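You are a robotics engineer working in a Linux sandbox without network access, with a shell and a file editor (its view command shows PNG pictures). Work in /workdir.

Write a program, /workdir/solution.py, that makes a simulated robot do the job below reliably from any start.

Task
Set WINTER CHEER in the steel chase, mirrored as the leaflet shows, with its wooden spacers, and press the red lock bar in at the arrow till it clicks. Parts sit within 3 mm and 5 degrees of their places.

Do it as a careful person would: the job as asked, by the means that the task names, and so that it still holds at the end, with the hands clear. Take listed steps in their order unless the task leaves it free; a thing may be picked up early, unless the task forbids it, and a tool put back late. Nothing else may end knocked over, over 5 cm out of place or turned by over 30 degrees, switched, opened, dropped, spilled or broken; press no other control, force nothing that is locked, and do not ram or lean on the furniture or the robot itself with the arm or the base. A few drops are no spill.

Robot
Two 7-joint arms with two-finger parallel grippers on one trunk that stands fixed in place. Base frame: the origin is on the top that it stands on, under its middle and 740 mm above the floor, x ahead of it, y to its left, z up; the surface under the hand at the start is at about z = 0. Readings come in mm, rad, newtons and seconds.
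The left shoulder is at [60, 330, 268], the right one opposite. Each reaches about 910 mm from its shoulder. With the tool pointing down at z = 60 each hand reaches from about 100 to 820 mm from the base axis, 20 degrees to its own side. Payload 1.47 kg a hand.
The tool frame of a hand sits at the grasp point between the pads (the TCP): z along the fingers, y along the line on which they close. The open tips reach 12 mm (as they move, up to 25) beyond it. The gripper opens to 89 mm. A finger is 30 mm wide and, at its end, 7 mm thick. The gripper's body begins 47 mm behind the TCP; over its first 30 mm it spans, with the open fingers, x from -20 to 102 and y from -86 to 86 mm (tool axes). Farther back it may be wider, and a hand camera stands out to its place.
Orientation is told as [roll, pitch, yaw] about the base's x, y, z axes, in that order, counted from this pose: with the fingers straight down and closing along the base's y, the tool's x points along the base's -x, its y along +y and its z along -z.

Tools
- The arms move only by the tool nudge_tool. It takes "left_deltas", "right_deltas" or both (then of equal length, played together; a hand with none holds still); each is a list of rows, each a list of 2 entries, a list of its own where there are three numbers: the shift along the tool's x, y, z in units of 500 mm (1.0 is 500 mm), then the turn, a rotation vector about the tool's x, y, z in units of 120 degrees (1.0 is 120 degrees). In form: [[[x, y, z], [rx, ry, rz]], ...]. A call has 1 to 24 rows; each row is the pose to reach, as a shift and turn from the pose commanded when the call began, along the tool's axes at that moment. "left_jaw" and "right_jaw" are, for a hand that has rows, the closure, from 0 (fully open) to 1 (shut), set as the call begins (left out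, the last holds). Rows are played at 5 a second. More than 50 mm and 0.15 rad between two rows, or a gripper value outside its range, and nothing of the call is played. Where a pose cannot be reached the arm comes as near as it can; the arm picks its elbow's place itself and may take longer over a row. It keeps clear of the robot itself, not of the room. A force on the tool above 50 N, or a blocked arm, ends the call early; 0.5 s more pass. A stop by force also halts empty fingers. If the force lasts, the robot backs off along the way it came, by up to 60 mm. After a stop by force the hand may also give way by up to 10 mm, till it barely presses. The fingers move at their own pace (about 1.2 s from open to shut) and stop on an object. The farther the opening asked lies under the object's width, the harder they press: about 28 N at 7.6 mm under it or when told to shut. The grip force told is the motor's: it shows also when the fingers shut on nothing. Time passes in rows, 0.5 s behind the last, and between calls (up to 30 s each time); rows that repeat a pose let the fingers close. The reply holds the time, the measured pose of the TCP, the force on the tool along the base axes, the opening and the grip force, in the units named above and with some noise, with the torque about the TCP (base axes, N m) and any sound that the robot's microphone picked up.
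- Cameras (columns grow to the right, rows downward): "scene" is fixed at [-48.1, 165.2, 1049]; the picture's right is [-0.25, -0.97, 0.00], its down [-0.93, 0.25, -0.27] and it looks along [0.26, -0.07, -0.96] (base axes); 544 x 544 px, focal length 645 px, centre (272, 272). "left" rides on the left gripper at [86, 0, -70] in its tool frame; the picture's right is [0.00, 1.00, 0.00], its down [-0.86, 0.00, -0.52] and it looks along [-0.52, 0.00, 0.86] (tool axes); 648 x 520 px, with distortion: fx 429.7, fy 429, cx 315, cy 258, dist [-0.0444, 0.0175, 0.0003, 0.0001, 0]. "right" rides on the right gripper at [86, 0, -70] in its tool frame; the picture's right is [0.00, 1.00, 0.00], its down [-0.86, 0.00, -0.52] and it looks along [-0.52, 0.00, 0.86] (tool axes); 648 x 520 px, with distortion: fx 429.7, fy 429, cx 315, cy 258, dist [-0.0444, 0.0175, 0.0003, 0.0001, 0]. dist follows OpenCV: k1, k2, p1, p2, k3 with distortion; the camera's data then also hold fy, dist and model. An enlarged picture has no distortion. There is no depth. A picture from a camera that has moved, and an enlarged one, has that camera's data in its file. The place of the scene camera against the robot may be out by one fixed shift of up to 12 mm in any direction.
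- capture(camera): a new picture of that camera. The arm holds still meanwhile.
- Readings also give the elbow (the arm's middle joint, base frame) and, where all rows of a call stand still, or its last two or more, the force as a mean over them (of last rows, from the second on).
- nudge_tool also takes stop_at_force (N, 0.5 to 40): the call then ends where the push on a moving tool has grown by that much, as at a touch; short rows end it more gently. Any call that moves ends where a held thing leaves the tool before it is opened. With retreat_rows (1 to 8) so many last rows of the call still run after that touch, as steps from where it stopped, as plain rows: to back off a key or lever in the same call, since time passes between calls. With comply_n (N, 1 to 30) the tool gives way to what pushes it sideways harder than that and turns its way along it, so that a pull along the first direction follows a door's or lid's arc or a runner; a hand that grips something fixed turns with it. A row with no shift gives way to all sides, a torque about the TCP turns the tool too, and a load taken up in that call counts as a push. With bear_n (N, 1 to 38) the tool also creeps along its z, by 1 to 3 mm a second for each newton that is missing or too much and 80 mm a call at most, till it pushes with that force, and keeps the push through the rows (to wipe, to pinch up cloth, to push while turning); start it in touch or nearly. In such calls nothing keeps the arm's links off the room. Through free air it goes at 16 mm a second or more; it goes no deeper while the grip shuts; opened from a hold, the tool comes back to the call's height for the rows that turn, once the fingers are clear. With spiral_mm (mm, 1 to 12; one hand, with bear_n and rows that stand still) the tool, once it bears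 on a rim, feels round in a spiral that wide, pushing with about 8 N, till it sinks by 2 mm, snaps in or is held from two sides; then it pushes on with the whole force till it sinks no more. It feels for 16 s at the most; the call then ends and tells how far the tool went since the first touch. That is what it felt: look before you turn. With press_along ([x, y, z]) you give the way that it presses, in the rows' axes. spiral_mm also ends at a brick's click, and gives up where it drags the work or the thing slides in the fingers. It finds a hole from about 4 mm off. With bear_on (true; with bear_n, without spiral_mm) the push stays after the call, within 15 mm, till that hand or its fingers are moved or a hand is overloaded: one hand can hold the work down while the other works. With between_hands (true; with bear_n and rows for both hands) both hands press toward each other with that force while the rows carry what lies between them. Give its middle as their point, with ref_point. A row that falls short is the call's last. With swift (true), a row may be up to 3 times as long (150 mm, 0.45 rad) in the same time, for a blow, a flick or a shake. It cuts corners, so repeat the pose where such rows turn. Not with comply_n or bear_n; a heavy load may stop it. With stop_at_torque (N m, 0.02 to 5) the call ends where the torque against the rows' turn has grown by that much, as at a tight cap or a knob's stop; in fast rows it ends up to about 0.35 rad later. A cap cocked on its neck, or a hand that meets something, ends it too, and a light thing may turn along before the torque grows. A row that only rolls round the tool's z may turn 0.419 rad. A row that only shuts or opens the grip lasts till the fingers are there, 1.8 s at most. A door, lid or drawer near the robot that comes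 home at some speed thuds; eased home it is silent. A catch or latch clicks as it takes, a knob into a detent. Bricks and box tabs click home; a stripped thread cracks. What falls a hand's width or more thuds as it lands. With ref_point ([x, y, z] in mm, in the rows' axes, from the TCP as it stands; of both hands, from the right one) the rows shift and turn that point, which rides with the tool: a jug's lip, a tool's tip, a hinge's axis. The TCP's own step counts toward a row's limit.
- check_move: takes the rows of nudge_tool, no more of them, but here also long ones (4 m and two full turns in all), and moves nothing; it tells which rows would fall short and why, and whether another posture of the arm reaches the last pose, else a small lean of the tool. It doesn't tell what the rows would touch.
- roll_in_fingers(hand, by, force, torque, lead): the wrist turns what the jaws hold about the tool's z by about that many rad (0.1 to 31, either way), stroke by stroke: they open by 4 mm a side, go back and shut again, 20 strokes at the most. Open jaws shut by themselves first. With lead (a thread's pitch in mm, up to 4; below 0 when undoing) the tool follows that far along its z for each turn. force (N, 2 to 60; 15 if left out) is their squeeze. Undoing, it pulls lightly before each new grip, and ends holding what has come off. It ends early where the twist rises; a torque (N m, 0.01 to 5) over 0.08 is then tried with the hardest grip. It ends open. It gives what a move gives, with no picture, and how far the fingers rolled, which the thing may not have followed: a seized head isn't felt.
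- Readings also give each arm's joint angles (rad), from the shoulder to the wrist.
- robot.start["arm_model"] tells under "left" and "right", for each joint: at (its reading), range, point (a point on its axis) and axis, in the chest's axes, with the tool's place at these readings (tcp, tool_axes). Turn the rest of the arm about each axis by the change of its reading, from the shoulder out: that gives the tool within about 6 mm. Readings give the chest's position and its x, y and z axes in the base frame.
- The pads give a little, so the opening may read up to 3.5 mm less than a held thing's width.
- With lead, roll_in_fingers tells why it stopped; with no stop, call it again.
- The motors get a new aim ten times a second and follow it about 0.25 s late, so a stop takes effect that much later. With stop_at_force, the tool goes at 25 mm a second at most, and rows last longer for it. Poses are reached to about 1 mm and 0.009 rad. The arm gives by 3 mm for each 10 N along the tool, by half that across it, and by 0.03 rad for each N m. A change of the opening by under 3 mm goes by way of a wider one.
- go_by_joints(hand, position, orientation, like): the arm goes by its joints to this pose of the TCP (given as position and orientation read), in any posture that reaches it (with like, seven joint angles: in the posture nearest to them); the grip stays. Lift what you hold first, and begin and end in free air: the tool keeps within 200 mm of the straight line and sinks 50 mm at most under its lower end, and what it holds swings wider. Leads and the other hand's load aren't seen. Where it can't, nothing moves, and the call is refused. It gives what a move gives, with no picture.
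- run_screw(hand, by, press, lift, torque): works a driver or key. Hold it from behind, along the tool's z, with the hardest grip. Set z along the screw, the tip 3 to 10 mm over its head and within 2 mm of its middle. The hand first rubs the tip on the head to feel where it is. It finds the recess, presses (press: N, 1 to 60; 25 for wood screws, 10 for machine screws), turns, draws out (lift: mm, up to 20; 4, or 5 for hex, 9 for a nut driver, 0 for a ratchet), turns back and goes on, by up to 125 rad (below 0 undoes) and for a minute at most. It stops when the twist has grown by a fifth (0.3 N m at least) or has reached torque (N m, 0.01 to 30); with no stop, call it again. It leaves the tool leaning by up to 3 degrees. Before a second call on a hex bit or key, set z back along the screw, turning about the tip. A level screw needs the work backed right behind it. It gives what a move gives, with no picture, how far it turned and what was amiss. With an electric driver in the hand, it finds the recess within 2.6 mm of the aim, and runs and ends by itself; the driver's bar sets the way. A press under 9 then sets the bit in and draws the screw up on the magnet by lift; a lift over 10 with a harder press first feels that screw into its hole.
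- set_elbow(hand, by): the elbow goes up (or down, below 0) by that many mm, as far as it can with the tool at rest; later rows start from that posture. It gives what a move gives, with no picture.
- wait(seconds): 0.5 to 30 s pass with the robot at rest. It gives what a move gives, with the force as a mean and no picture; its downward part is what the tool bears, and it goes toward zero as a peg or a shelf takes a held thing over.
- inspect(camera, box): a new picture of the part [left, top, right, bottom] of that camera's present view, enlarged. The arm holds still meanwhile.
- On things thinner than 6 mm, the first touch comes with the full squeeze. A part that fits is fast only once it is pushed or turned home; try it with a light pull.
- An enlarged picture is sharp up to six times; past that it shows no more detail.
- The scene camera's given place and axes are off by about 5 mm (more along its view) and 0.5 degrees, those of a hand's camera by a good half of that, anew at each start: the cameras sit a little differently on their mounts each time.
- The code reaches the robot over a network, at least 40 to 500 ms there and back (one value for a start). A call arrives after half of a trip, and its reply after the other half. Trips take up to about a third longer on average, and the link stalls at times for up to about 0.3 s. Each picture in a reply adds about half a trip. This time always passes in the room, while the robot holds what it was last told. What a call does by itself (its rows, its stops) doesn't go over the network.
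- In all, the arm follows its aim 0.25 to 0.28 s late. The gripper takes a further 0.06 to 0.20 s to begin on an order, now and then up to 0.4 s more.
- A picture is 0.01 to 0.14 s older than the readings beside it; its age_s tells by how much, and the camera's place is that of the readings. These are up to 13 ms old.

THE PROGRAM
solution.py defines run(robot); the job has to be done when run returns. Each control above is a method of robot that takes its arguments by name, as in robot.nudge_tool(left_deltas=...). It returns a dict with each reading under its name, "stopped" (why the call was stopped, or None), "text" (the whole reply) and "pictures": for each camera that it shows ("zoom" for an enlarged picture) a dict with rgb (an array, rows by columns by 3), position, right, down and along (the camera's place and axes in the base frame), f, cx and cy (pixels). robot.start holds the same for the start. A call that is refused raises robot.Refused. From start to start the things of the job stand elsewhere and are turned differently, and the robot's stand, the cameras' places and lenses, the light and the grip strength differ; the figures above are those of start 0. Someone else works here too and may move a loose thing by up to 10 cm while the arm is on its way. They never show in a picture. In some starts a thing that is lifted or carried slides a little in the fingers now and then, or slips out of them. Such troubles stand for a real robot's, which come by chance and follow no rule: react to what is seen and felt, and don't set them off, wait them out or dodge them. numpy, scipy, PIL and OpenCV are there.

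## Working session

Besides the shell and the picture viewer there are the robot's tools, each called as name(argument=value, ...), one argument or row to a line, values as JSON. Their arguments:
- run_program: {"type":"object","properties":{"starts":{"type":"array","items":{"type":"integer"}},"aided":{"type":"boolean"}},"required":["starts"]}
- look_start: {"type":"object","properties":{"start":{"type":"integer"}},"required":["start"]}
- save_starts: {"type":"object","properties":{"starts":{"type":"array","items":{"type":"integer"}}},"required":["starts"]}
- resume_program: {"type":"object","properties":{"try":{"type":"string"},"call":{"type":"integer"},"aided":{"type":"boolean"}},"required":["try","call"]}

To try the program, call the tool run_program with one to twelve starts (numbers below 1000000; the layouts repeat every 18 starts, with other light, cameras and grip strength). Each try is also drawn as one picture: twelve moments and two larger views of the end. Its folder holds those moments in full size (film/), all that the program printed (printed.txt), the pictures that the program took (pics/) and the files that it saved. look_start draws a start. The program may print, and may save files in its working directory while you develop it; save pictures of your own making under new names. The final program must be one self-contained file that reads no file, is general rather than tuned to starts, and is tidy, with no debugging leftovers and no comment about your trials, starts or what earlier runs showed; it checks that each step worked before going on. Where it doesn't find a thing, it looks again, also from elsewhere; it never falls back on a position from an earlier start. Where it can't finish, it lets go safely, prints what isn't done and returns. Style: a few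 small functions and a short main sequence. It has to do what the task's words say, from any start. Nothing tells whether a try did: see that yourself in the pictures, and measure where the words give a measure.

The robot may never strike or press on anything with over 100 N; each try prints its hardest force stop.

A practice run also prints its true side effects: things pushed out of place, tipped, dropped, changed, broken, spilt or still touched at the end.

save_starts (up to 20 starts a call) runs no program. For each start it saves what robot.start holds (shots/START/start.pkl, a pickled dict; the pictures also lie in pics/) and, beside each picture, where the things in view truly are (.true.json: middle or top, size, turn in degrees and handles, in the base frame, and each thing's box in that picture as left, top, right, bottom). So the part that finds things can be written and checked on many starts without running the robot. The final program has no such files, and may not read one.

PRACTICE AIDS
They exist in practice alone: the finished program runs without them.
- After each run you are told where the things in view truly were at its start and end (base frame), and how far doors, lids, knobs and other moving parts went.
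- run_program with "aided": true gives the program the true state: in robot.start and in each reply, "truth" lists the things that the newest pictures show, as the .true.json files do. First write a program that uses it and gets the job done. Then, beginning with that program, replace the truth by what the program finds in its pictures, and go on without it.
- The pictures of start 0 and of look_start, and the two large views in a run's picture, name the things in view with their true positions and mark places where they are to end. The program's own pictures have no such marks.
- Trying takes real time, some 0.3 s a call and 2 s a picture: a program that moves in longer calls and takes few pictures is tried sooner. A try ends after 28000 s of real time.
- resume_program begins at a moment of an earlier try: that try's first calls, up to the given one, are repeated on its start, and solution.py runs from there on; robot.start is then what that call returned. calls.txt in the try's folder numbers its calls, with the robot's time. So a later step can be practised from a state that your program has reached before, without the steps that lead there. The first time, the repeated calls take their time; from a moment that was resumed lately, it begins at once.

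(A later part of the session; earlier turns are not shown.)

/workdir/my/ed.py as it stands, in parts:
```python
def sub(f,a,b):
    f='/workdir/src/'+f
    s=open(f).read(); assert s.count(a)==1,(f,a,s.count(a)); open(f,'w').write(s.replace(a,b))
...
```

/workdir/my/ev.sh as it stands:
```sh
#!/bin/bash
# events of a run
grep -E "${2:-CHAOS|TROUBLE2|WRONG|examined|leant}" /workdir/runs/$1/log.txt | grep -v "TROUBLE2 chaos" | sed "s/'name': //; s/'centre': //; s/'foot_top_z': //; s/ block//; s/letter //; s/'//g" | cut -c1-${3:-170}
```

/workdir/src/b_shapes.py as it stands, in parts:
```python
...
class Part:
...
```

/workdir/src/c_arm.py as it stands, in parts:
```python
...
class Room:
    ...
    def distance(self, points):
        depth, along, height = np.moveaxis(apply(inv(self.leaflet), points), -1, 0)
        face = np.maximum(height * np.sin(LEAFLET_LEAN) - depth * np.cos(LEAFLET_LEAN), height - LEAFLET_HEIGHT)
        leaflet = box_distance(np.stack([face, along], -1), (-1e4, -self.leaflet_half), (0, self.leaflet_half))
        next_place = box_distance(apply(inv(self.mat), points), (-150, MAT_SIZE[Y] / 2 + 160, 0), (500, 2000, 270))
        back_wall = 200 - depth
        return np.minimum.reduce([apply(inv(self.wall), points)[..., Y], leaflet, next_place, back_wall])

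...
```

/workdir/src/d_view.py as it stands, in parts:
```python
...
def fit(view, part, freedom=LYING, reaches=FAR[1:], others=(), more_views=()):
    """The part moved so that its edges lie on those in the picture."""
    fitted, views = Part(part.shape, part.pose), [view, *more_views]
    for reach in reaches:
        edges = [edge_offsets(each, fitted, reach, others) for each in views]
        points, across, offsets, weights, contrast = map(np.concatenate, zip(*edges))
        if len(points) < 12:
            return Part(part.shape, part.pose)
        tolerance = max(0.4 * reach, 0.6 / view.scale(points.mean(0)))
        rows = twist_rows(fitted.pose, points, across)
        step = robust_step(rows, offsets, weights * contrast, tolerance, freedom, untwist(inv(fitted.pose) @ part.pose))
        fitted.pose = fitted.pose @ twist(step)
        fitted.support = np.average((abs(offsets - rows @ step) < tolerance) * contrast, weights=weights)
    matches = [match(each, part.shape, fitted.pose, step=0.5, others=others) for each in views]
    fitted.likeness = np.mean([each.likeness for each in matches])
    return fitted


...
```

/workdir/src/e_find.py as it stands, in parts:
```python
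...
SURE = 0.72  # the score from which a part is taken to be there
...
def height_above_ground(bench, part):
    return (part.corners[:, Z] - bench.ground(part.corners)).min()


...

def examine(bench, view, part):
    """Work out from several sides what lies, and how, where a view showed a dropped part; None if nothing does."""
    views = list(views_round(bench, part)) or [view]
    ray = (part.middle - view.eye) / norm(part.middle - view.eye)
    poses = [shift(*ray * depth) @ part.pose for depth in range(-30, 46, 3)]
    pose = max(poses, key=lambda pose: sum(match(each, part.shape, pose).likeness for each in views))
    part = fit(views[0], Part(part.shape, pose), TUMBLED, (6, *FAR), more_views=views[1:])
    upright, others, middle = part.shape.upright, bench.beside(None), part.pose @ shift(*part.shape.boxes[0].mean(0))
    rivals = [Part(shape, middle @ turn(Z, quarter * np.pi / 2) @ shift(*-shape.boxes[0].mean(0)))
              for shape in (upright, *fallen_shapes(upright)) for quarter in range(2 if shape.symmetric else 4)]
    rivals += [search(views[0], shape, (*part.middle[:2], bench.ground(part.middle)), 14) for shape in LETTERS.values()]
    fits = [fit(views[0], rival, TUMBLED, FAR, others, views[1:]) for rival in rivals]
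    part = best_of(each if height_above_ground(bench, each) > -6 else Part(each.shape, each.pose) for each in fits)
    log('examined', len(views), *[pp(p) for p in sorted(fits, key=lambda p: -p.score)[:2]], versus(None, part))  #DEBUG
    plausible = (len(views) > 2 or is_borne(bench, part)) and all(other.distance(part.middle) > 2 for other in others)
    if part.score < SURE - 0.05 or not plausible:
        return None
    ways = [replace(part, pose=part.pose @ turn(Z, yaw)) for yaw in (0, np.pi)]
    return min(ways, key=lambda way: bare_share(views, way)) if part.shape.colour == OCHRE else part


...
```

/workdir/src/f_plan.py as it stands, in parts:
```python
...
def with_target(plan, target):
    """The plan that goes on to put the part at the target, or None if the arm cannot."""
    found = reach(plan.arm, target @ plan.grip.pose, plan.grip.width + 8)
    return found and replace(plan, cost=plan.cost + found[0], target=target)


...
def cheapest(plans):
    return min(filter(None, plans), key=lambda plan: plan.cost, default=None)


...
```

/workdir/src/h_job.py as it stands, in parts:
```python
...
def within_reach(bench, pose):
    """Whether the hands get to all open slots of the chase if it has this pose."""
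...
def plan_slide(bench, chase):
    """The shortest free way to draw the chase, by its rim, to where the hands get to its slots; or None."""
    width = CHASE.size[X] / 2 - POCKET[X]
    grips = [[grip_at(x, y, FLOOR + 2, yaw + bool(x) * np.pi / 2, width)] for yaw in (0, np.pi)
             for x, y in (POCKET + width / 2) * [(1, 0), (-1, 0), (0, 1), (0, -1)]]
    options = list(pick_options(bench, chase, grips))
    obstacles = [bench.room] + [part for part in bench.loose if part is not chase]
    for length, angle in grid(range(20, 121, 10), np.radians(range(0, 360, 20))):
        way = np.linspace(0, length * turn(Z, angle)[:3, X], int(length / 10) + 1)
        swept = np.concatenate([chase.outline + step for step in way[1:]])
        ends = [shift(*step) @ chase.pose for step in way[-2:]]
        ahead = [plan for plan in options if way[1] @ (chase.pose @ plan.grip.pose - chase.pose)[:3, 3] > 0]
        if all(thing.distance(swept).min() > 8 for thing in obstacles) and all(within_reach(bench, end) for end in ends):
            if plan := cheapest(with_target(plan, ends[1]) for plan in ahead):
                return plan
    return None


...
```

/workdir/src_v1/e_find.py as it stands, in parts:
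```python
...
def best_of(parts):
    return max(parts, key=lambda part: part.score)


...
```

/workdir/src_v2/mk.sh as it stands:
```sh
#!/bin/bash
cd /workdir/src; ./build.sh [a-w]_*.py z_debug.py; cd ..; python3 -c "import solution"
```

View /workdir/my/a.png

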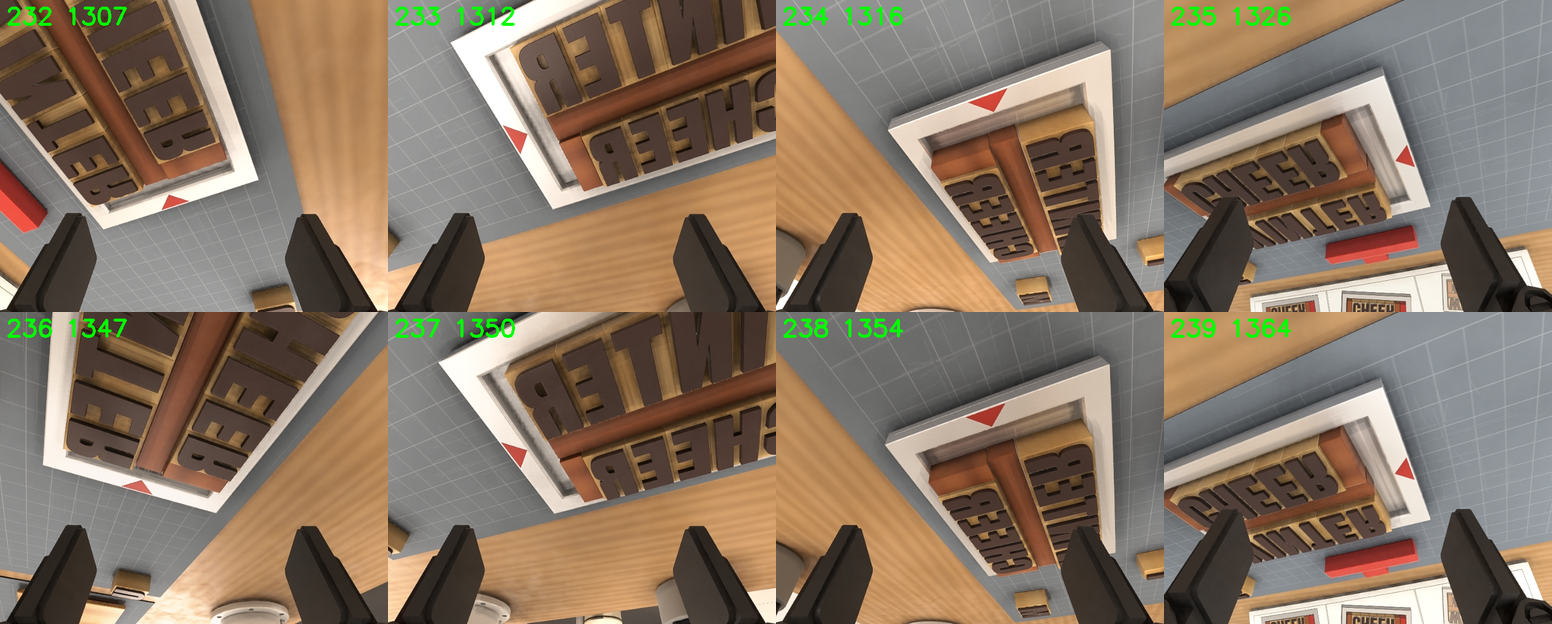

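```bash
cd /workdir/my; cat > e1.py <<'EOF'
from ed import *
sub('e_find.py', '''def examine(bench, view, part):''', '''def resting_score(bench, part):
    """The score of a fit, lowered if it has the part sunk into the ground or hovering just above it."""
    height = height_above_ground(bench, part)
    return part.score - 0.1 * (2 < abs(height) < 6) if height > -6 else 0


def examine(bench, view, part):''')
sub('e_find.py', '''    part = best_of(each if height_above_ground(bench, each) > -6 else Part(each.shape, each.pose) for each in fits)
''', '''    part = max(fits, key=lambda each: resting_score(bench, each))
''')
sub('e_find.py', '''    if part.score < SURE - 0.05 or not plausible:
        return None''', '''    if part.score < SURE - 0.05 or not resting_score(bench, part) or not plausible:
        return None''')
sub('h_job.py', '''        if all(thing.distance(swept).min() > 8 for thing in obstacles) and all(within_reach(bench, end) for end in ends):
            if plan := cheapest(with_target(plan, ends[1]) for plan in ahead):
                return plan''', '''        free = all(thing.distance(swept).min() > 8 for thing in obstacles)
        if free and all(within_reach(bench, end) for end in ends):
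            if plan := cheapest(with_target(plan, ends[1]) for plan in ahead):
                return plan''')
EOF
cat ed.py; python3 e1.py; cd ../src; ./mk.sh; cd ../my; python3 t45.py; grep -l examine t*.py
```

```text
def sub(f,a,b):
    f='/workdir/src/'+f
    s=open(f).read(); assert s.count(a)==1,(f,a,s.count(a)); open(f,'w').write(s.replace(a,b))
def between(f,a,b,new):
    f='/workdir/src/'+f
    s=open(f).read(); i=s.index(a); j=s.index(b,i+1) if b else len(s); open(f,'w').write(s[:i]+new+s[j:])
chase chase(311.5 -8.3 0.3 / 0.0 0.1 -90.1) 0.90 0.90; change (-0.7 -0.5 0.3 / 0.0 0.1 -0.1) 
chase chase(311.4 -8.5 0.1 / 0.0 0.3 -90.0) 0.93 0.91; change (0.2 -0.1 -0.3 / -0.0 0.2 0.1) 
[(array([-60., 115.,  19.]), np.float64(-1.0)), (array([-29., 115.,  19.]), np.float64(-1.0)), (array([  7., 114.,  19.]), np.float64(-0.4)), (array([-95.,  -1.,  18.]), np.float64(2.4)), (array([ 82., -41.,  19.]), np.float64(-3.5)), (array([-62.,  -1.,  19.]), np.float64(-4.4)), (array([-61., -44.,  19.]), np.float64(7.5)), (array([81., -0., 19.]), np.float64(-3.6))] [-61.4 -30.2   8. ]
examined 4 spacer(281.4 52.6 8.1 / 0.7 0.4 -90.1) 0.69 0.72; spacer*[18. 42. 15.](281.3 51.1 11.1 / 0.7 1.1 -90.2) 0.69 0.72; 
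('(0.3 0.2 -0.3 / 0.6 0.1 -0.1)', np.True_)
examined 4 spacer*[18. 42. 15.](281.1 50.6 11.4 / 0.0 -1.3 -89.9) 0.84 0.84; spacer(281.0 52.3 8.1 / -0.0 -0.7 -89.7) 0.69 0.90; 
('(0.5 -0.3 -0.3 / -0.1 -1.0 0.3)', np.True_)
examined 4 spacer(280.9 52.4 8.1 / -0.8 -0.7 -89.8) 0.92 0.69; spacer*[18. 42. 15.](281.2 49.9 11.9 / -0.3 -4.1 -89.7) 0.90 0.69; 
('(0.5 -0.3 -0.3 / -0.9 -1.0 0.2)', np.True_)
spacer(281.4 52.5 8.4 / 0.0 0.4 -89.4) 0.93 0.81;
spacer(281.9 53.5 8.4 / -0.1 0.3 -91.1) 0.95 0.96;
spacer(281.1 52.2 8.4 / 0.1 0.3 -89.9) 0.96 0.94;
spacer(281.1 52.5 8.4 / -0.0 0.3 -89.7) 0.95 1.00;
spacer(281.5 52.5 8.4 / 0.2 0.3 -89.3) 0.91 0.94;
spacer(281.1 53.1 8.4 / 0.2 0.2 -89.7) 0.04 0.91;
t45.py
```

```bash
cd /workdir/my; python3 - <<'EOF'
from ed import *
sub('d_view.py','fitted.likeness = np.mean([each','fitted.likeness = np.median([each')
EOF
cd ../src; ./mk.sh; cd ../my; python3 t45.py | sed -n 4,9p
```

```text
examined 4 spacer*[18. 42. 15.](281.3 51.1 11.1 / 0.7 1.1 -90.2) 0.93 0.72; spacer(281.4 52.6 8.1 / 0.7 0.4 -90.1) 0.92 0.72; 
('(0.3 0.2 -0.3 / 0.6 0.1 -0.1)', np.True_)
examined 4 spacer(281.0 52.3 8.1 / -0.0 -0.7 -89.7) 0.93 0.90; spacer*[18. 42. 15.](281.1 50.6 11.4 / 0.0 -1.3 -89.9) 0.94 0.84; 
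('(0.5 -0.3 -0.3 / -0.1 -1.0 0.3)', np.True_)
examined 4 spacer*[18. 42. 15.](281.2 49.9 11.9 / -0.3 -4.1 -89.7) 0.93 0.69; spacer(280.9 52.4 8.1 / -0.8 -0.7 -89.8) 0.93 0.69; 
('(0.5 -0.3 -0.3 / -0.9 -1.0 0.2)', np.True_)
```

run_program(
  starts=[143,148,155,156],
)

```text
start 143: the program ran to its end; ended at 1043 s after 615 calls; force stops 0; side effects: none; picture: runs/029_start143/film.png
truly, at the start (base frame, mm): steel chase middle [250.0, -5.0, 8.0], turned -79.0 degrees; letter w block middle [87.0, -204.0, 10.0], turned 10.0 degrees; letter i block middle [422.0, 81.0, 12.0], turned 57.0 degrees; letter n block middle [290.0, -300.0, 11.0], turned 66.0 degrees; letter t block middle [429.0, -240.0, 12.0], turned -176.0 degrees; letter e block middle [340.0, 250.0, 12.0], turned 96.0 degrees; letter r block middle [372.0, -173.0, 12.0], turned 62.0 degrees; spacing block middle [405.0, 272.0, 9.0], turned -123.0 degrees; letter c block middle [148.0, 175.0, 10.0], turned 19.0 degrees; letter h block middle [273.0, 153.0, 12.0], turned 139.0 degrees; letter e block middle [115.0, 244.0, 10.0], turned -50.0 degrees; letter e block middle [88.0, -133.0, 10.0], turned -179.0 degrees; letter r block middle [62.0, 119.0, 10.0], turned -120.0 degrees; spacing block middle [304.0, -150.0, 9.0], turned 64.0 degrees; spacing bar middle [369.0, 59.0, 8.0], turned 87.0 degrees; lock bar middle [402.0, 348.0, 10.0], turned -101.0 degrees
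truly, at the end (base frame, mm): steel chase middle [250.0, -5.0, 8.0], turned -79.0 degrees; letter w block middle [292.0, -64.0, 20.0], turned -79.0 degrees; letter i block middle [287.0, -37.0, 20.0], turned 101.0 degrees; letter n block middle [284.0, -17.0, 20.0], turned -79.0 degrees; letter t block middle [279.0, 7.0, 20.0], turned -79.0 degrees; letter e block middle [274.0, 31.0, 20.0], turned -79.0 degrees; letter r block middle [214.0, 29.0, 20.0], turned -80.0 degrees; spacing block middle [235.0, -88.0, 17.0], turned 100.0 degrees; letter c block middle [231.0, -68.0, 20.0], turned -80.0 degrees; letter h block middle [226.0, -42.0, 20.0], turned -80.0 degrees; letter e block middle [218.0, 5.0, 20.0], turned -80.0 degrees; letter e block middle [222.0, -18.0, 20.0], turned -80.0 degrees; letter r block middle [270.0, 55.0, 20.0], turned -80.0 degrees; spacing block middle [210.0, 50.0, 17.0], turned -79.0 degrees; spacing bar middle [252.0, -13.0, 16.0], turned -80.0 degrees; lock bar middle [234.0, 79.0, 18.0], turned -80.0 degrees

start 148: the program ran to its end; ended at 889 s after 526 calls; force stops 0; side effects: none; picture: runs/029_start148/film.png
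truly, at the start (base frame, mm): steel chase middle [312.0, -10.0, 8.0], turned -90.0 degrees; letter w block middle [175.0, -66.0, 10.0], turned 74.0 degrees; letter i block middle [442.0, -106.0, 12.0], turned 16.0 degrees; letter n block middle [82.0, -61.0, 10.0], turned -152.0 degrees; letter t block middle [125.0, -153.0, 10.0], turned 80.0 degrees; letter e block middle [152.0, 8.0, 10.0], turned 149.0 degrees; letter r block middle [318.0, -307.0, 12.0], turned 111.0 degrees; spacing block middle [478.0, 183.0, 9.0], turned -21.0 degrees; letter c block middle [341.0, -407.0, 10.0], turned 83.0 degrees; letter h block middle [213.0, 129.0, 11.0], turned 85.0 degrees; letter e block middle [132.0, 62.0, 10.0], turned 90.0 degrees; letter e block middle [359.0, -158.0, 12.0], turned 79.0 degrees; letter r block middle [491.0, -13.0, 12.0], turned 4.0 degrees; spacing block middle [560.0, -346.0, 7.0], turned -85.0 degrees; spacing bar middle [427.0, 104.0, 8.0], turned -92.0 degrees; lock bar middle [378.0, 248.0, 10.0], turned -54.0 degrees
truly, at the end (base frame, mm): steel chase middle [312.0, -10.0, 8.0], turned -90.0 degrees; letter w block middle [343.0, -75.0, 20.0], turned -90.0 degrees; letter i block middle [343.0, -48.0, 20.0], turned -90.0 degrees; letter n block middle [343.0, -28.0, 20.0], turned -90.0 degrees; letter t block middle [343.0, -3.0, 20.0], turned -90.0 degrees; letter e block middle [343.0, 21.0, 20.0], turned -90.0 degrees; letter r block middle [343.0, 46.0, 20.0], turned -90.0 degrees; spacing block middle [282.0, 51.0, 17.0], turned 90.0 degrees; letter c block middle [282.0, -68.0, 20.0], turned -90.0 degrees; letter h block middle [281.0, -42.0, 20.0], turned -90.0 degrees; letter e block middle [282.0, 6.0, 20.0], turned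 -90.0 degrees; letter e block middle [282.0, -17.0, 20.0], turned -90.0 degrees; letter r block middle [282.0, 30.0, 20.0], turned -90.0 degrees; spacing block middle [282.0, -88.0, 17.0], turned 90.0 degrees; spacing bar middle [313.0, -18.0, 16.0], turned 90.0 degrees; lock bar middle [312.0, 75.0, 18.0], turned -90.0 degrees

start 155: the program ran to its end; ended at 1009 s after 557 calls; force stops 0; side effects: none; picture: runs/029_start155/film.png
truly, at the start (base frame, mm): steel chase middle [351.0, 3.0, 8.0], turned -89.0 degrees; letter w block middle [97.0, -93.0, 10.0], turned 5.0 degrees; letter i block middle [281.0, 161.0, 12.0], turned 77.0 degrees; letter n block middle [375.0, -444.0, 10.0], turned -92.0 degrees; letter t block middle [197.0, -294.0, 10.0], turned -27.0 degrees; letter e block middle [421.0, 307.0, 12.0], turned 24.0 degrees; letter r block middle [427.0, -218.0, 12.0], turned -164.0 degrees; spacing block middle [137.0, 88.0, 7.0], turned -27.0 degrees; letter c block middle [284.0, -315.0, 12.0], turned -147.0 degrees; letter h block middle [467.0, -87.0, 12.0], turned 38.0 degrees; letter e block middle [347.0, 169.0, 12.0], turned 150.0 degrees; letter e block middle [363.0, -343.0, 11.0], turned -126.0 degrees; letter r block middle [127.0, -6.0, 10.0], turned -75.0 degrees; spacing block middle [152.0, -207.0, 7.0], turned 113.0 degrees; spacing bar middle [443.0, 197.0, 8.0], turned -56.0 degrees; lock bar middle [336.0, 262.0, 10.0], turned 15.0 degrees
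truly, at the end (base frame, mm): steel chase middle [351.0, 3.0, 8.0], turned -89.0 degrees; letter w block middle [382.0, -62.0, 20.0], turned -89.0 degrees; letter i block middle [382.0, -34.0, 20.0], turned 91.0 degrees; letter n block middle [382.0, -14.0, 20.0], turned -89.0 degrees; letter t block middle [381.0, 11.0, 20.0], turned -89.0 degrees; letter e block middle [381.0, 35.0, 20.0], turned -89.0 degrees; letter r block middle [381.0, 59.0, 20.0], turned -89.0 degrees; spacing block middle [322.0, -76.0, 17.0], turned 91.0 degrees; letter c block middle [321.0, -55.0, 20.0], turned -89.0 degrees; letter h block middle [321.0, -29.0, 20.0], turned -89.0 degrees; letter e block middle [320.0, 18.0, 20.0], turned -89.0 degrees; letter e block middle [320.0, -4.0, 20.0], turned -89.0 degrees; letter r block middle [320.0, 43.0, 20.0], turned -89.0 degrees; spacing block middle [319.0, 64.0, 17.0], turned -88.0 degrees; spacing bar middle [351.0, -5.0, 16.0], turned 91.0 degrees; lock bar middle [350.0, 89.0, 18.0], turned -89.0 degrees

start 156: the program ran to its end; ended at 934 s after 665 calls; force stops 0; side effects: none; picture: runs/029_start156/film.png
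truly, at the start (base frame, mm): steel chase middle [303.0, -85.0, 8.0], turned -92.0 degrees; letter w block middle [334.0, -337.0, 12.0], turned -99.0 degrees; letter i block middle [370.0, 159.0, 12.0], turned -37.0 degrees; letter n block middle [84.0, -89.0, 10.0], turned 42.0 degrees; letter t block middle [340.0, -259.0, 12.0], turned 40.0 degrees; letter e block middle [191.0, -215.0, 10.0], turned 37.0 degrees; letter r block middle [527.0, -443.0, 10.0], turned -122.0 degrees; spacing block middle [417.0, -33.0, 9.0], turned -59.0 degrees; letter c block middle [508.0, -374.0, 11.0], turned 70.0 degrees; letter h block middle [484.0, 46.0, 12.0], turned 50.0 degrees; letter e block middle [433.0, 120.0, 12.0], turned 17.0 degrees; letter e block middle [268.0, -454.0, 11.0], turned -22.0 degrees; letter r block middle [93.0, 74.0, 10.0], turned 67.0 degrees; spacing block middle [184.0, -284.0, 7.0], turned 97.0 degrees; spacing bar middle [488.0, -178.0, 8.0], turned -82.0 degrees; lock bar middle [387.0, 57.0, 10.0], turned 94.0 degrees
truly, at the end (base frame, mm): steel chase middle [303.0, -85.0, 8.0], turned -92.0 degrees; letter w block middle [332.0, -151.0, 20.0], turned -92.0 degrees; letter i block middle [333.0, -124.0, 20.0], turned -92.0 degrees; letter n block middle [333.0, -104.0, 20.0], turned -92.0 degrees; letter t block middle [334.0, -79.0, 20.0], turned -92.0 degrees; letter e block middle [273.0, -90.0, 20.0], turned -92.0 degrees; letter r block middle [336.0, -30.0, 20.0], turned -92.0 degrees; spacing block middle [270.0, -162.0, 17.0], turned 88.0 degrees; letter c block middle [271.0, -141.0, 20.0], turned -92.0 degrees; letter h block middle [272.0, -115.0, 20.0], turned -92.0 degrees; letter e block middle [335.0, -55.0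, 20.0], turned -92.0 degrees; letter e block middle [273.0, -67.0, 20.0], turned -92.0 degrees; letter r block middle [276.0, -43.0, 20.0], turned -92.0 degrees; spacing block middle [276.0, -22.0, 17.0], turned -93.0 degrees; spacing bar middle [304.0, -93.0, 16.0], turned 88.0 degrees; lock bar middle [307.0, 1.0, 18.0], turned -92.0 degrees
```

```bash
cd /workdir; for s in 143 148 155 156; do echo == $s; my/ev.sh 029_start$s "SLIDE|TROUBLE2|calibrated|WRONG" 150; done; ls runs | tail -8; ls runs/028*; head -c 600 runs/028*/printed.txt; head -5 runs/028*/calls.txt | cut -c1-200
```

```text
== 143
145 calibrated left 6 [ 1.36 -1.27  1.41  3.88  0.85 -0.34  0.45] 0.93 H(274.3 156.0 0.0 / 0.0 0.0 139.0) 0.00 0.00; 
164 calibrated right 6 [-1.51 -2.91  0.88 -2.51 -3.02  0.56  0.73] 0.93 F(377.1 -118.6 0.0 / 0.0 0.0 -88.9) 0.00 0.00; 
198 TROUBLE2 the W is not where it was seen
463 TROUBLE2 the H is not seen in the fingers
694 TROUBLE2 the spacer is not seen in the fingers
== 148
130 calibrated left 6 [-1.85 -4.8  -0.22  4.43  3.58 -3.69  0.15] 0.9 U(269.0 275.6 0.0 / 0.0 0.0 -92.9) 0.00 0.00; 
148 calibrated right 6 [ 2.2   1.42 -1.16  0.77  2.15 -2.02 -0.07] 0.96 E(359.1 -154.9 0.0 / 0.0 0.0 79.2) 0.00 0.00; 
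== 155
150 calibrated left 6 [-0.3   1.32  1.41  4.07  4.02 -0.5   0.5 ] 0.95 E(348.2 169.7 0.0 / 0.0 0.0 149.9) 0.00 0.00; 
169 calibrated right 6 [-2.85 -1.23  2.73 -2.31 -5.16  1.31  1.02] 0.94 F(432.8 -165.7 0.0 / 0.0 0.0 -88.9) 0.00 0.00; 
363 TROUBLE2 the R is not where it was seen
== 156
162 calibrated left 6 [ 2.25  0.05 -5.43 -0.02 -2.42 -0.76 -1.06] 0.9 U(276.6 170.3 0.0 / 0.0 0.0 -92.8) 0.00 0.00; 
178 calibrated right 6 [ 2.87 -0.33  2.57  4.83  3.42  0.65  0.97] 0.96 T(337.8 -254.9 0.0 / 0.0 0.0 39.3) 0.00 0.00; 
190 TROUBLE2 stopped (right hand): the held thing left the tool; the commanded pose is now the measured one
428 TROUBLE2 the C is not where it was seen
557 TROUBLE2 the E is not seen in the fingers
027_start152
027_start153
027_start154
028_start143
029_start143
029_start148
029_start155
029_start156
calls.txt
film
film.png
log.txt
printed.txt
solution.py
39.6 111 [(2, 160, 16), (4, 154, 10), (6, 148, 4), (8, 142, -2), (10, 136, -8), (12, 130, -14), (14, 124, -20)] every row is in reach
39.6 90 [(2, 160, 16), (4, 154, 10), (6, 148, 6), (8, 142, 2), (10, 136, 0), (12, 130, 0), (14, 124, -2)] every row is in reach
0 111 [(2, 160, 16), (4, 154, 10), (6, 148, 4), (8, 142, -2), (10, 136, -8), (12, 130, -14), (14, 124, -18)] every row is in reach
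0 90 [(2, 160, 12), (4, 154, 6), (6, 148, 0), (8, 142, -6), (10, 136, -12), (12, 130, -18), (14, 124, -24)] every row is in reach
1 4.3 s go_by_joints
2 7.5 s go_by_joints
3 10.2 s go_by_joints
4 12.5 s go_by_joints
5 15.4 s go_by_joints
```

```bash
cd /workdir; sed -n 60,175p runs/027_start143/calls.txt | cut -c1-110; cat src/c_arm.py
```

```text
60 161.0 s nudge_tool
61 161.3 s inspect
62 164.0 s go_by_joints
63 165.1 s nudge_tool
64 165.5 s inspect
65 170.4 s go_by_joints
66 171.4 s nudge_tool
67 171.8 s inspect
68 173.3 s go_by_joints
69 174.4 s nudge_tool
70 174.8 s inspect
71 177.4 s go_by_joints
72 179.9 s go_by_joints
73 182.1 s go_by_joints
74 184.1 s go_by_joints
75 185.2 s nudge_tool
76 185.6 s inspect
77 187.8 s go_by_joints
78 188.8 s nudge_tool
79 189.1 s inspect
80 191.8 s go_by_joints
81 193.9 s go_by_joints
82 194.9 s nudge_tool
83 195.3 s inspect
84 197.5 s go_by_joints
85 198.5 s nudge_tool
86 198.8 s inspect
87 203.6 s go_by_joints
88 204.8 s nudge_tool
89 205.1 s inspect
90 206.6 s go_by_joints
91 207.7 s nudge_tool
92 208.1 s inspect
93 210.6 s go_by_joints
94 211.6 s nudge_tool
95 212.0 s capture
96 214.6 s nudge_tool
97 216.8 s go_by_joints
98 219.1 s go_by_joints
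99 219.4 s capture
100 221.5 s nudge_tool
101 221.9 s capture
102 223.7 s nudge_tool
103 225.7 s nudge_tool
104 227.8 s nudge_tool
105 229.7 s nudge_tool
106 230.1 s capture
107 234.3 s go_by_joints
108 236.5 s nudge_tool
109 238.0 s nudge_tool
110 240.5 s go_by_joints
111 243.0 s go_by_joints
112 244.9 s go_by_joints
113 246.9 s go_by_joints
114 248.0 s nudge_tool
115 248.3 s capture
116 252.3 s go_by_joints
117 253.4 s nudge_tool
118 253.8 s capture
119 256.5 s go_by_joints
120 257.6 s nudge_tool
121 257.9 s capture
122 260.2 s go_by_joints
123 262.5 s go_by_joints
124 265.3 s go_by_joints
125 267.4 s go_by_joints
126 269.6 s nudge_tool
127 269.9 s capture
128 272.6 s go_by_joints
129 273.7 s nudge_tool
130 274.1 s capture
131 279.1 s go_by_joints
132 280.2 s nudge_tool
133 280.6 s capture
134 283.6 s go_by_joints
135 286.0 s go_by_joints
136 288.9 s go_by_joints
137 289.3 s capture
138 292.2 s go_by_joints
139 292.6 s capture
140 295.7 s go_by_joints
141 296.9 s nudge_tool
142 297.2 s capture
143 299.8 s nudge_tool
144 302.0 s go_by_joints
145 304.9 s go_by_joints
146 307.1 s go_by_joints
147 309.6 s go_by_joints
148 310.0 s capture
149 312.0 s nudge_tool
150 312.4 s capture
151 314.0 s nudge_tool
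152 315.9 s nudge_tool
153 318.0 s nudge_tool
154 319.9 s nudge_tool
155 320.3 s capture
156 324.3 s go_by_joints
157 324.6 s capture
158 327.4 s nudge_tool
159 329.1 s nudge_tool
160 330.1 s nudge_tool
161 330.5 s capture
162 332.4 s nudge_tool
163 333.8 s nudge_tool
164 334.9 s nudge_tool
165 337.4 s go_by_joints
166 339.3 s nudge_tool
167 339.6 s capture
168 343.2 s nudge_tool
169 345.5 s go_by_joints
170 347.9 s go_by_joints
171 351.3 s go_by_joints
172 353.9 s go_by_joints
173 354.2 s capture
174 356.5 s nudge_tool
175 356.9 s capture
# ---------------------------------------------------------------- the arms' build

DOWN = turn(Y, np.pi)
SHOULDERS = {"left": (60, 330, 268), "right": (60, -330, 268)}
JOINT_SIGNS = {"left": np.array([-1, 1, -1, 1, -1, 1, -1]), "right": np.ones(7)}
JOINT_OFFSETS = [(0, 0, 0), (0, 0, 0), (0, 0, 293), (52.5, 0, 0), (-77.5, 0, 342.5), (0, 0, 0), (-76, 0, 246.8)]
JOINT_LOW = np.array([-1.4, -1.5, -1.7, 0.6, -1.9, 0.1, -2.8])
JOINT_HIGH = np.array([2.1, 1.5, 1.9, 3.04, 1.9, 2.3, 2.8])
PARKED = np.array([1.3, 0.1, -1.3, 0.8, 0, 2.1, 0])
RAISED = np.array([0.1, -0.2, 0, 1.0, 0, 1.5, 0])
CAPSULES = [  # link, one end, other end, radius, number of spheres
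    (0, (0, 0, -250), (0, 0, 0), 62, 7), (1, (0, 80, 0), (0, 80, 110), 54, 3), (1, (0, 0, 115), (0, 0, 225), 50, 3),
    (3, (0, 25, 0), (0, -80, 0), 55, 3), (3, (-40, -75, 50), (-77, -70, 100), 53, 2),
    (3, (-77, 0, 100), (-77, 0, 200), 49, 3), (4, (0, -45, -80), (0, -50, 0), 47, 3),
    (5, (0, 0, 0), (-76, 0, 0), 49, 3), (5, (-76, 0, 45), (-76, 0, 90), 46, 2),
    (6, (0, -20, -115), (0, 20, -115), 40, 2), (6, (0, -26, -72), (0, 26, -72), 32, 3),
    (6, (-38, 0, -95), (-38, 0, -120), 24, 2), (6, (55, 0, -105), (92, 0, -80), 22, 2)]
SPHERES = [(link, np.linspace(a, b, n)) for link, a, b, _, n in CAPSULES]
RADII = np.r_[np.repeat([c[3] for c in CAPSULES], [c[4] for c in CAPSULES]), [14, 17, 16] * 2]
UPPER_ARM, ELBOW, HAND = slice(0, 13), slice(10, 21), slice(21, None)
ELBOW_PLAY = 25  # the arm picks its elbow's place itself
MAST = np.r_[[(0, 0, 25)], np.linspace((0, 0, 110), (-190, 0, 800), 20)]
MAST_RADII = np.r_[56, [24] * 20]
MAST_PLATE = (-110, -26, 86), (73, 26, 107)
FULL_OPENING = 89.0


def tip_depth(opening):
    """How far the finger tips reach beyond the TCP."""
    return np.interp(opening, [0, 17, 30, 41, 49, 58, 67, 78, 89], [24.5, 25.3, 24.9, 24, 23.1, 21.5, 19.4, 16.3, 12.2])


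def link_poses(side, joints):
    angles = joints * JOINT_SIGNS[side] + [0, 0, 0, 0, 0, 0, np.pi]
    poses = [shift(*SHOULDERS[side])]
    for j, offset in enumerate(JOINT_OFFSETS):
        poses.append(poses[-1] @ shift(*offset) @ turn(Y if j % 2 else Z, angles[..., j]))
    return poses[1:]


def arm_spheres(side, joints, opening):
    """Centres of the spheres, of RADII, that cover an arm."""
    links = link_poses(side, joints)
    tip = tip_depth(opening)
    finger = np.array([(0, 44 + opening / 3, tip - 75), (0, opening / 2 + 9, tip - 46), (0, opening / 2 + 2, tip - 17)])
    parts = SPHERES + [(6, finger), (6, finger * (1, -1, 1))]
    mirror = (1, JOINT_SIGNS[side][0], 1)
    return np.concatenate([apply(links[link], centres * mirror) for link, centres in parts], -2)


def postures(side, tool):
    """Joint angles that put the tool at this pose, sampled over the last joint's range."""
    q7, wrist, lean = grid(np.arange(-2.8, 2.8, 0.04), (1, -1), (1, -1)).T
    hand = tool @ turn(Z, -q7 - np.pi) @ inv(shift(*JOINT_OFFSETS[6]))
    reach = np.einsum("nij,ni->nj", hand[:, :3, :3], hand[:, :3, 3] - SHOULDERS[side])
    (ax, _, az), (bx, _, bz) = np.add(*JOINT_OFFSETS[2:4]), JOINT_OFFSETS[4]
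    upper, lower = np.hypot(ax, az), np.hypot(bx, bz)
    with np.errstate(invalid="ignore"):
        bend = np.arccos((norm(reach) ** 2 - upper ** 2 - lower ** 2) / (2 * upper * lower))
        q4 = bend + np.arctan2(ax, az) - np.arctan2(bx, bz)
        across, along = bx + ax * np.cos(q4) - az * np.sin(q4), bz + ax * np.sin(q4) + az * np.cos(q4)
        rx, ry, rz = reach.T
        q6 = np.arctan2(-rx, rz) + wrist * np.arccos(along / np.hypot(rx, rz))
        q5 = np.arctan2(-ry * across, (rx * np.cos(q6) + rz * np.sin(q6)) * across)
        arm = hand @ turn(Y, -q6) @ turn(Z, -q5) @ turn(Y, -q4)
        q2 = lean * np.arccos(arm[:, 2, 2])
        q1 = np.arctan2(lean * arm[:, 1, 2], lean * arm[:, 0, 2])
        q3 = np.arctan2(lean * arm[:, 2, 1], -lean * arm[:, 2, 0])
        joints = (np.c_[q1, q2, q3, q4, q5, q6, q7] * JOINT_SIGNS[side] + np.pi) % (2 * np.pi) - np.pi
        return joints[((joints > JOINT_LOW) & (joints < JOINT_HIGH)).all(1)]


# ---------------------------------------------------------------- moving without touching

MAT_SIZE = np.array([281.0, 662.0])
LEAFLET_HEIGHT, LEAFLET_LEAN = 268, 0.51
CLUTTER = 36  # nothing that lies on the table or in the chase is higher


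@dataclass
class Room:
    """What stands round the work. Until it has been seen, it is taken to be as near as it can be."""
    wall: np.ndarray = field(default_factory=lambda: shift(y=-475))  # its y points into the room
    leaflet: np.ndarray = field(default_factory=lambda: shift(400))  # the middle of its foot, x pointing behind it
    leaflet_half: float = 2000.0
    mat: np.ndarray = field(default_factory=lambda: shift(300))

    def distance(self, points):
        depth, along, height = np.moveaxis(apply(inv(self.leaflet), points), -1, 0)
        face = np.maximum(height * np.sin(LEAFLET_LEAN) - depth * np.cos(LEAFLET_LEAN), height - LEAFLET_HEIGHT)
        leaflet = box_distance(np.stack([face, along], -1), (-1e4, -self.leaflet_half), (0, self.leaflet_half))
        next_place = box_distance(apply(inv(self.mat), points), (-150, MAT_SIZE[Y] / 2 + 160, 0), (500, 2000, 270))
        back_wall = 200 - depth
        return np.minimum.reduce([apply(inv(self.wall), points)[..., Y], leaflet, next_place, back_wall])

    def ground(self, points):
        """Height of the mat or of the bare table under points."""
        return np.where((abs(apply(inv(self.mat), points)[..., :2]) < MAT_SIZE / 2).all(-1), 0.0, -2.0)


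def sphere_gap(centres, radii, others, other_radii):
    gaps = norm(centres[..., :, None, :] - others[..., None, :, :]) - radii[:, None] - other_radii
    return gaps.min((-1, -2))


class Arm:
    """One arm with its gripper, camera and latest readings."""

    def __init__(self, robot, side, room):
        self.robot, self.side, self.room = robot, side, room
        self.other = None
        self.load = np.zeros((0, 3))  # corners of what it holds, in the tool's frame
        self.camera_fix = np.zeros(7)
        self.read(robot.start)

    def read(self, reply, commanded=None):
        self.reply = reply
        self.tool = shift(*reply[self.side + "_position"])
        self.tool[:3, :3] = Rotation.from_euler("xyz", reply[self.side + "_orientation"]).as_matrix() @ DOWN[:3, :3]
        self.joints = np.array(reply[self.side + "_joint angles"])
        self.force = np.array(reply[self.side + "_ft_force"])  #DEBUG
        self.opening, self.squeeze = reply[self.side + "_width"], reply[self.side + "_grip_force"]
        reached = commanded is not None and not reply["stopped"] and norm(untwist(inv(commanded) @ self.tool)) < 3
        self.commanded = commanded if reached else self.tool

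    def call(self, control, **arguments):
        try:
            return getattr(self.robot, control)(**arguments)
        except self.robot.Refused as refusal:
            raise Trouble(f"{control} was refused for the {self.side} arm: {refusal}") from None

    def spheres(self):
        return arm_spheres(self.side, self.joints, self.opening)

    def clearance(self, joints, opening=None, other_joints=PARKED):
        """Least gap to the room and to the robot itself, for each row of joint angles."""
        own = arm_spheres(self.side, joints, self.opening if opening is None else opening)
        others = np.r_[arm_spheres(self.other.side, other_joints, FULL_OPENING), MAST]
        body = np.concatenate([own, apply(link_poses(self.side, joints)[6], self.load)], -2)
        radii = np.r_[RADII, np.full(len(self.load), 2)]
        fixed = np.minimum(self.room.distance(body), box_distance(body, *MAST_PLATE))
        fixed[:, ELBOW] -= ELBOW_PLAY
        return np.minimum.reduce([
            (fixed - radii).min(-1), (own[:, 7:-6, Z] - RADII[7:-6]).min(-1) - CLUTTER + 8,
            sphere_gap(body, radii, others, np.r_[RADII, MAST_RADII]),
            sphere_gap(own[:, HAND], RADII[HAND], own[:, UPPER_ARM], RADII[UPPER_ARM])])

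    def best_posture(self, tools, opening=None, like=None):
        """Cost and joint angles of the best posture for the first of some nearby tool poses, or None."""
        joints = postures(self.side, tools[0])
        cost = joints ** 2 @ (0.15, 0.1, 0.25, 0, 0.25, 0, 0.05) + (0 if like is None else norm(joints - like) ** 2)
        order = np.argsort(cost)[:70]
        joints, cost, gap = joints[order], cost[order], np.inf
        for tool in tools:
            there = postures(self.side, tool)
            if not len(joints) or not len(there):
                return None
            steps = norm(joints[:, None] - there)
            gap = np.minimum(gap, np.where(steps.min(1) < 0.9, self.clearance(there[steps.argmin(1)], opening), -1))
        cost = np.where(gap > 7, cost + np.maximum(30 - gap, 0) / 10, np.inf)
        return (cost.min(), joints[cost.argmin()]) if np.isfinite(cost.min()) else None

    def lowest(self, joints):
        """Height of the lowest finger tip or held corner."""
        reach = self.opening / 2 + 7
        tips = grid((-15, 15), (-reach, reach), [tip_depth(self.opening)])
        return apply(link_poses(self.side, joints)[6], np.r_[tips, self.load])[..., Z].min(-1)

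    def stages(self, start, goal):
        """Postures along a leg, so close that the arm goes straight from each to the next. A load stays low."""
        first, middle, last = link_poses(self.side, np.linspace(start, goal, 3))[6]
        bulge = norm((middle - (first + last) / 2)[:3, 3] * (1, 1, 2))
        count = 1 + int(np.sqrt(bulge / (14 if len(self.load) else 90)))
        way = np.linspace(start, goal, count + 1)
        for i in range(1, count) if len(self.load) else ():
            tool, line = link_poses(self.side, way[i])[6], first + (last - first) * i / count
            tool[:3, :3] = Rotation.align_vectors(line[:3, Z], tool[:3, Z])[0].as_matrix() @ tool[:3, :3]
            for pull in (1, (0, 0, 1)):
                if found := self.best_posture([shift(*(line - tool)[:3, 3] * pull) @ tool], like=way[i]):
                    way[i] = found[1]
                    break
        return way

    def leg_is_free(self, start, goal):
        pairs = itertools.pairwise(self.stages(start, goal))
        way = np.concatenate([np.linspace(a, b, 4 + int(abs(b - a).max() / 0.06)) for a, b in pairs])
        gap, low = self.clearance(way, other_joints=self.other.joints), self.lowest(way)
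        return gap.min() > min(12, gap[0], gap[-1]) - 1.5 and low.min() > min(CLUTTER + 2, low[0], low[-1]) - 2

    def detours(self, goal):
        """Postures by way of which the goal may be reached, each with a cost for its height."""
        middle = (self.joints + goal) / 2
        ends = [link_poses(self.side, joints)[6] for joints in (self.joints, middle, goal)]
        ends[1][Z, 3] = (ends[0][Z, 3] + ends[2][Z, 3]) / 2
        for (like, tool), rise in itertools.product(zip((self.joints, middle, goal), ends), (8, 70, 200)):
            hub = tool.copy()
            hub[:2, 3] = 290, SHOULDERS[self.side][Y] / 6
            for pose in (tool, hub):
                found = self.best_posture([shift(z=rise) @ pose], like=like)
                if found:
                    yield found[1], rise / 100
        yield np.r_[RAISED[:6], middle[6]], 4
        scattered = np.clip(RANDOM.normal(np.linspace(self.joints, goal, 300), 0.4), JOINT_LOW + 0.1, JOINT_HIGH - 0.1)
        room = np.minimum(self.clearance(scattered, other_joints=self.other.joints), self.lowest(scattered) - CLUTTER)
        for joints in RANDOM.permutation(scattered[room > 25])[:25]:
            yield joints, 5

    def route(self, goal):
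        """Postures to pass, joined by free straight legs in joint space."""
        if self.leg_is_free(self.joints, goal):
            return [goal]
        nodes = [(self.joints, 0), (goal, 0), *self.detours(goal)]
        queue, reached = [(0, 0, [0])], set()
        while queue:
            _, cost, way = heapq.heappop(queue)
            here = nodes[way[-1]][0]
            if way[-1] in reached or (len(way) > 1 and not self.leg_is_free(nodes[way[-2]][0], here)):
                continue
            if way[-1] == 1:
                return [nodes[i][0] for i in way[1:]]
            reached.add(way[-1])
            for i, (joints, toll) in enumerate(nodes):
                further = cost + norm(joints - here) + toll + 0.3
                heapq.heappush(queue, (further + norm(goal - joints), further, way + [i]))
        raise Trouble(f"the {self.side} arm has no free way")

    def run_leg(self, goal):
        for joints in self.stages(self.joints, goal)[1:]:
            tool = link_poses(self.side, joints)[6]
            angles = Rotation.from_matrix((tool @ DOWN)[:3, :3]).as_euler("xyz")
            self.read(self.call("go_by_joints", hand=self.side, position=tool[:3, 3].tolist(),
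                                orientation=angles.tolist(), like=joints.tolist()), tool)
            log('leg', self.side, self.reply['clock'], ps(self.tool), 'off', abs(joints - self.joints).max(), 'err', self.tool[:3, 3] - tool[:3, 3], 'w', self.opening, extra(self.reply))  #DEBUG
            if self.reply["stopped"]:
                raise Trouble(self.reply["stopped"])

    def park(self):
        if abs(self.joints - PARKED).max() > 0.6:
            for joints in self.route(PARKED):
                self.run_leg(joints)

    def travel(self, goal):
        """Move through free air to a posture, with the other arm out of the way."""
        self.other.park()
        for joints in self.route(goal):
            self.run_leg(joints)

    def nudge(self, step, row_length=20.0, rest=0, opening=None, **options):
        """Shift and turn the tool by a step in its own axes. Tells whether it got there."""
        count = int(np.clip(np.ceil(max(norm(step[:3]) / row_length, norm(step[3:]) / 0.1)), 1, 24 - rest))
        unit = np.reshape(step, (2, 3)) / [[500], [np.radians(120)]]
        options[self.side + "_deltas"] = [(unit * min((i + 1) / count, 1)).tolist() for i in range(count + rest)]
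        if opening is not None:
            options[self.side + "_jaw"] = float(np.clip(1 - opening / FULL_OPENING, 0, 1))
        self.read(self.call("nudge_tool", **options), self.commanded @ twist(step))
        log('nudge', self.side, self.reply['clock'], step[:3], '->', ps(self.tool), 'err', self.tool[:3, 3] - self.commanded[:3, 3], 'F', self.force, 'w', self.opening, self.reply[self.side + '_grip_force'], extra(self.reply))  #DEBUG
        return self.commanded is not self.tool

    def move(self, tool, **options):
        """Move the tool straight to a nearby pose."""
        return self.nudge(untwist(inv(self.commanded) @ tool), **options)

    def rise(self):
        """Lift the hand straight up until it is above everything on the table."""
        if (missing := CLUTTER + 6 - self.lowest(self.joints)) > 2:
            self.move(shift(z=missing) @ self.commanded, row_length=12)

    def set_opening(self, opening):
        if abs(opening - self.opening) > 1:
            self.nudge(np.zeros(6), rest=2, opening=opening)

    def picture(self, box=None):
        """A new view from the hand's camera, enlarged to a box if one is given."""
        if box is None:
            reply = self.call("capture", camera=self.side)
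        else:
            reply = self.call("inspect", camera=self.side, box=[int(edge) for edge in box])
        view = View(reply["pictures"][self.side if box is None else "zoom"], self)
        keep(view, reply)  #DEBUG
        return view
```

resume_program(
  try="027_start143",
  call=142,
)

```text
start 143: the program ran to its end; ended at 1597 s after 716 calls; force stops 0; side effects: none; picture: runs/030_start143/film.png
truly, at the start (base frame, mm): steel chase middle [250.0, -5.0, 8.0], turned -79.0 degrees; letter w block middle [87.0, -204.0, 10.0], turned 10.0 degrees; letter i block middle [422.0, 81.0, 12.0], turned 57.0 degrees; letter n block middle [290.0, -300.0, 11.0], turned 66.0 degrees; letter t block middle [429.0, -240.0, 12.0], turned -176.0 degrees; letter e block middle [340.0, 250.0, 12.0], turned 96.0 degrees; letter r block middle [372.0, -173.0, 12.0], turned 62.0 degrees; spacing block middle [405.0, 272.0, 9.0], turned -123.0 degrees; letter c block middle [148.0, 175.0, 10.0], turned 19.0 degrees; letter h block middle [273.0, 153.0, 12.0], turned 139.0 degrees; letter e block middle [115.0, 244.0, 10.0], turned -50.0 degrees; letter e block middle [88.0, -133.0, 10.0], turned -179.0 degrees; letter r block middle [62.0, 119.0, 10.0], turned -120.0 degrees; spacing block middle [304.0, -150.0, 9.0], turned 64.0 degrees; spacing bar middle [369.0, 59.0, 8.0], turned 87.0 degrees; lock bar middle [402.0, 348.0, 10.0], turned -101.0 degrees
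truly, at the end (base frame, mm): steel chase middle [226.0, -15.0, 8.0], turned -70.0 degrees; letter w block middle [277.0, -66.0, 20.0], turned -70.0 degrees; letter i block middle [268.0, -40.0, 20.0], turned -70.0 degrees; letter n block middle [261.0, -21.0, 20.0], turned -70.0 degrees; letter t block middle [253.0, 2.0, 20.0], turned -70.0 degrees; letter e block middle [245.0, 24.0, 20.0], turned -70.0 degrees; letter r block middle [184.0, 13.0, 20.0], turned -70.0 degrees; spacing block middle [224.0, -99.0, 17.0], turned 110.0 degrees; letter c block middle [218.0, -79.0, 20.0], turned -70.0 degrees; letter h block middle [208.0, -55.0, 20.0], turned -70.0 degrees; letter e block middle [193.0, -10.0, 20.0], turned -70.0 degrees; letter e block middle [201.0, -31.0, 20.0], turned -70.0 degrees; letter r block middle [237.0, 48.0, 20.0], turned -70.0 degrees; spacing block middle [177.0, 33.0, 17.0], turned -70.0 degrees; spacing bar middle [230.0, -22.0, 16.0], turned 110.0 degrees; lock bar middle [197.0, 66.0, 18.0], turned -70.0 degrees
```

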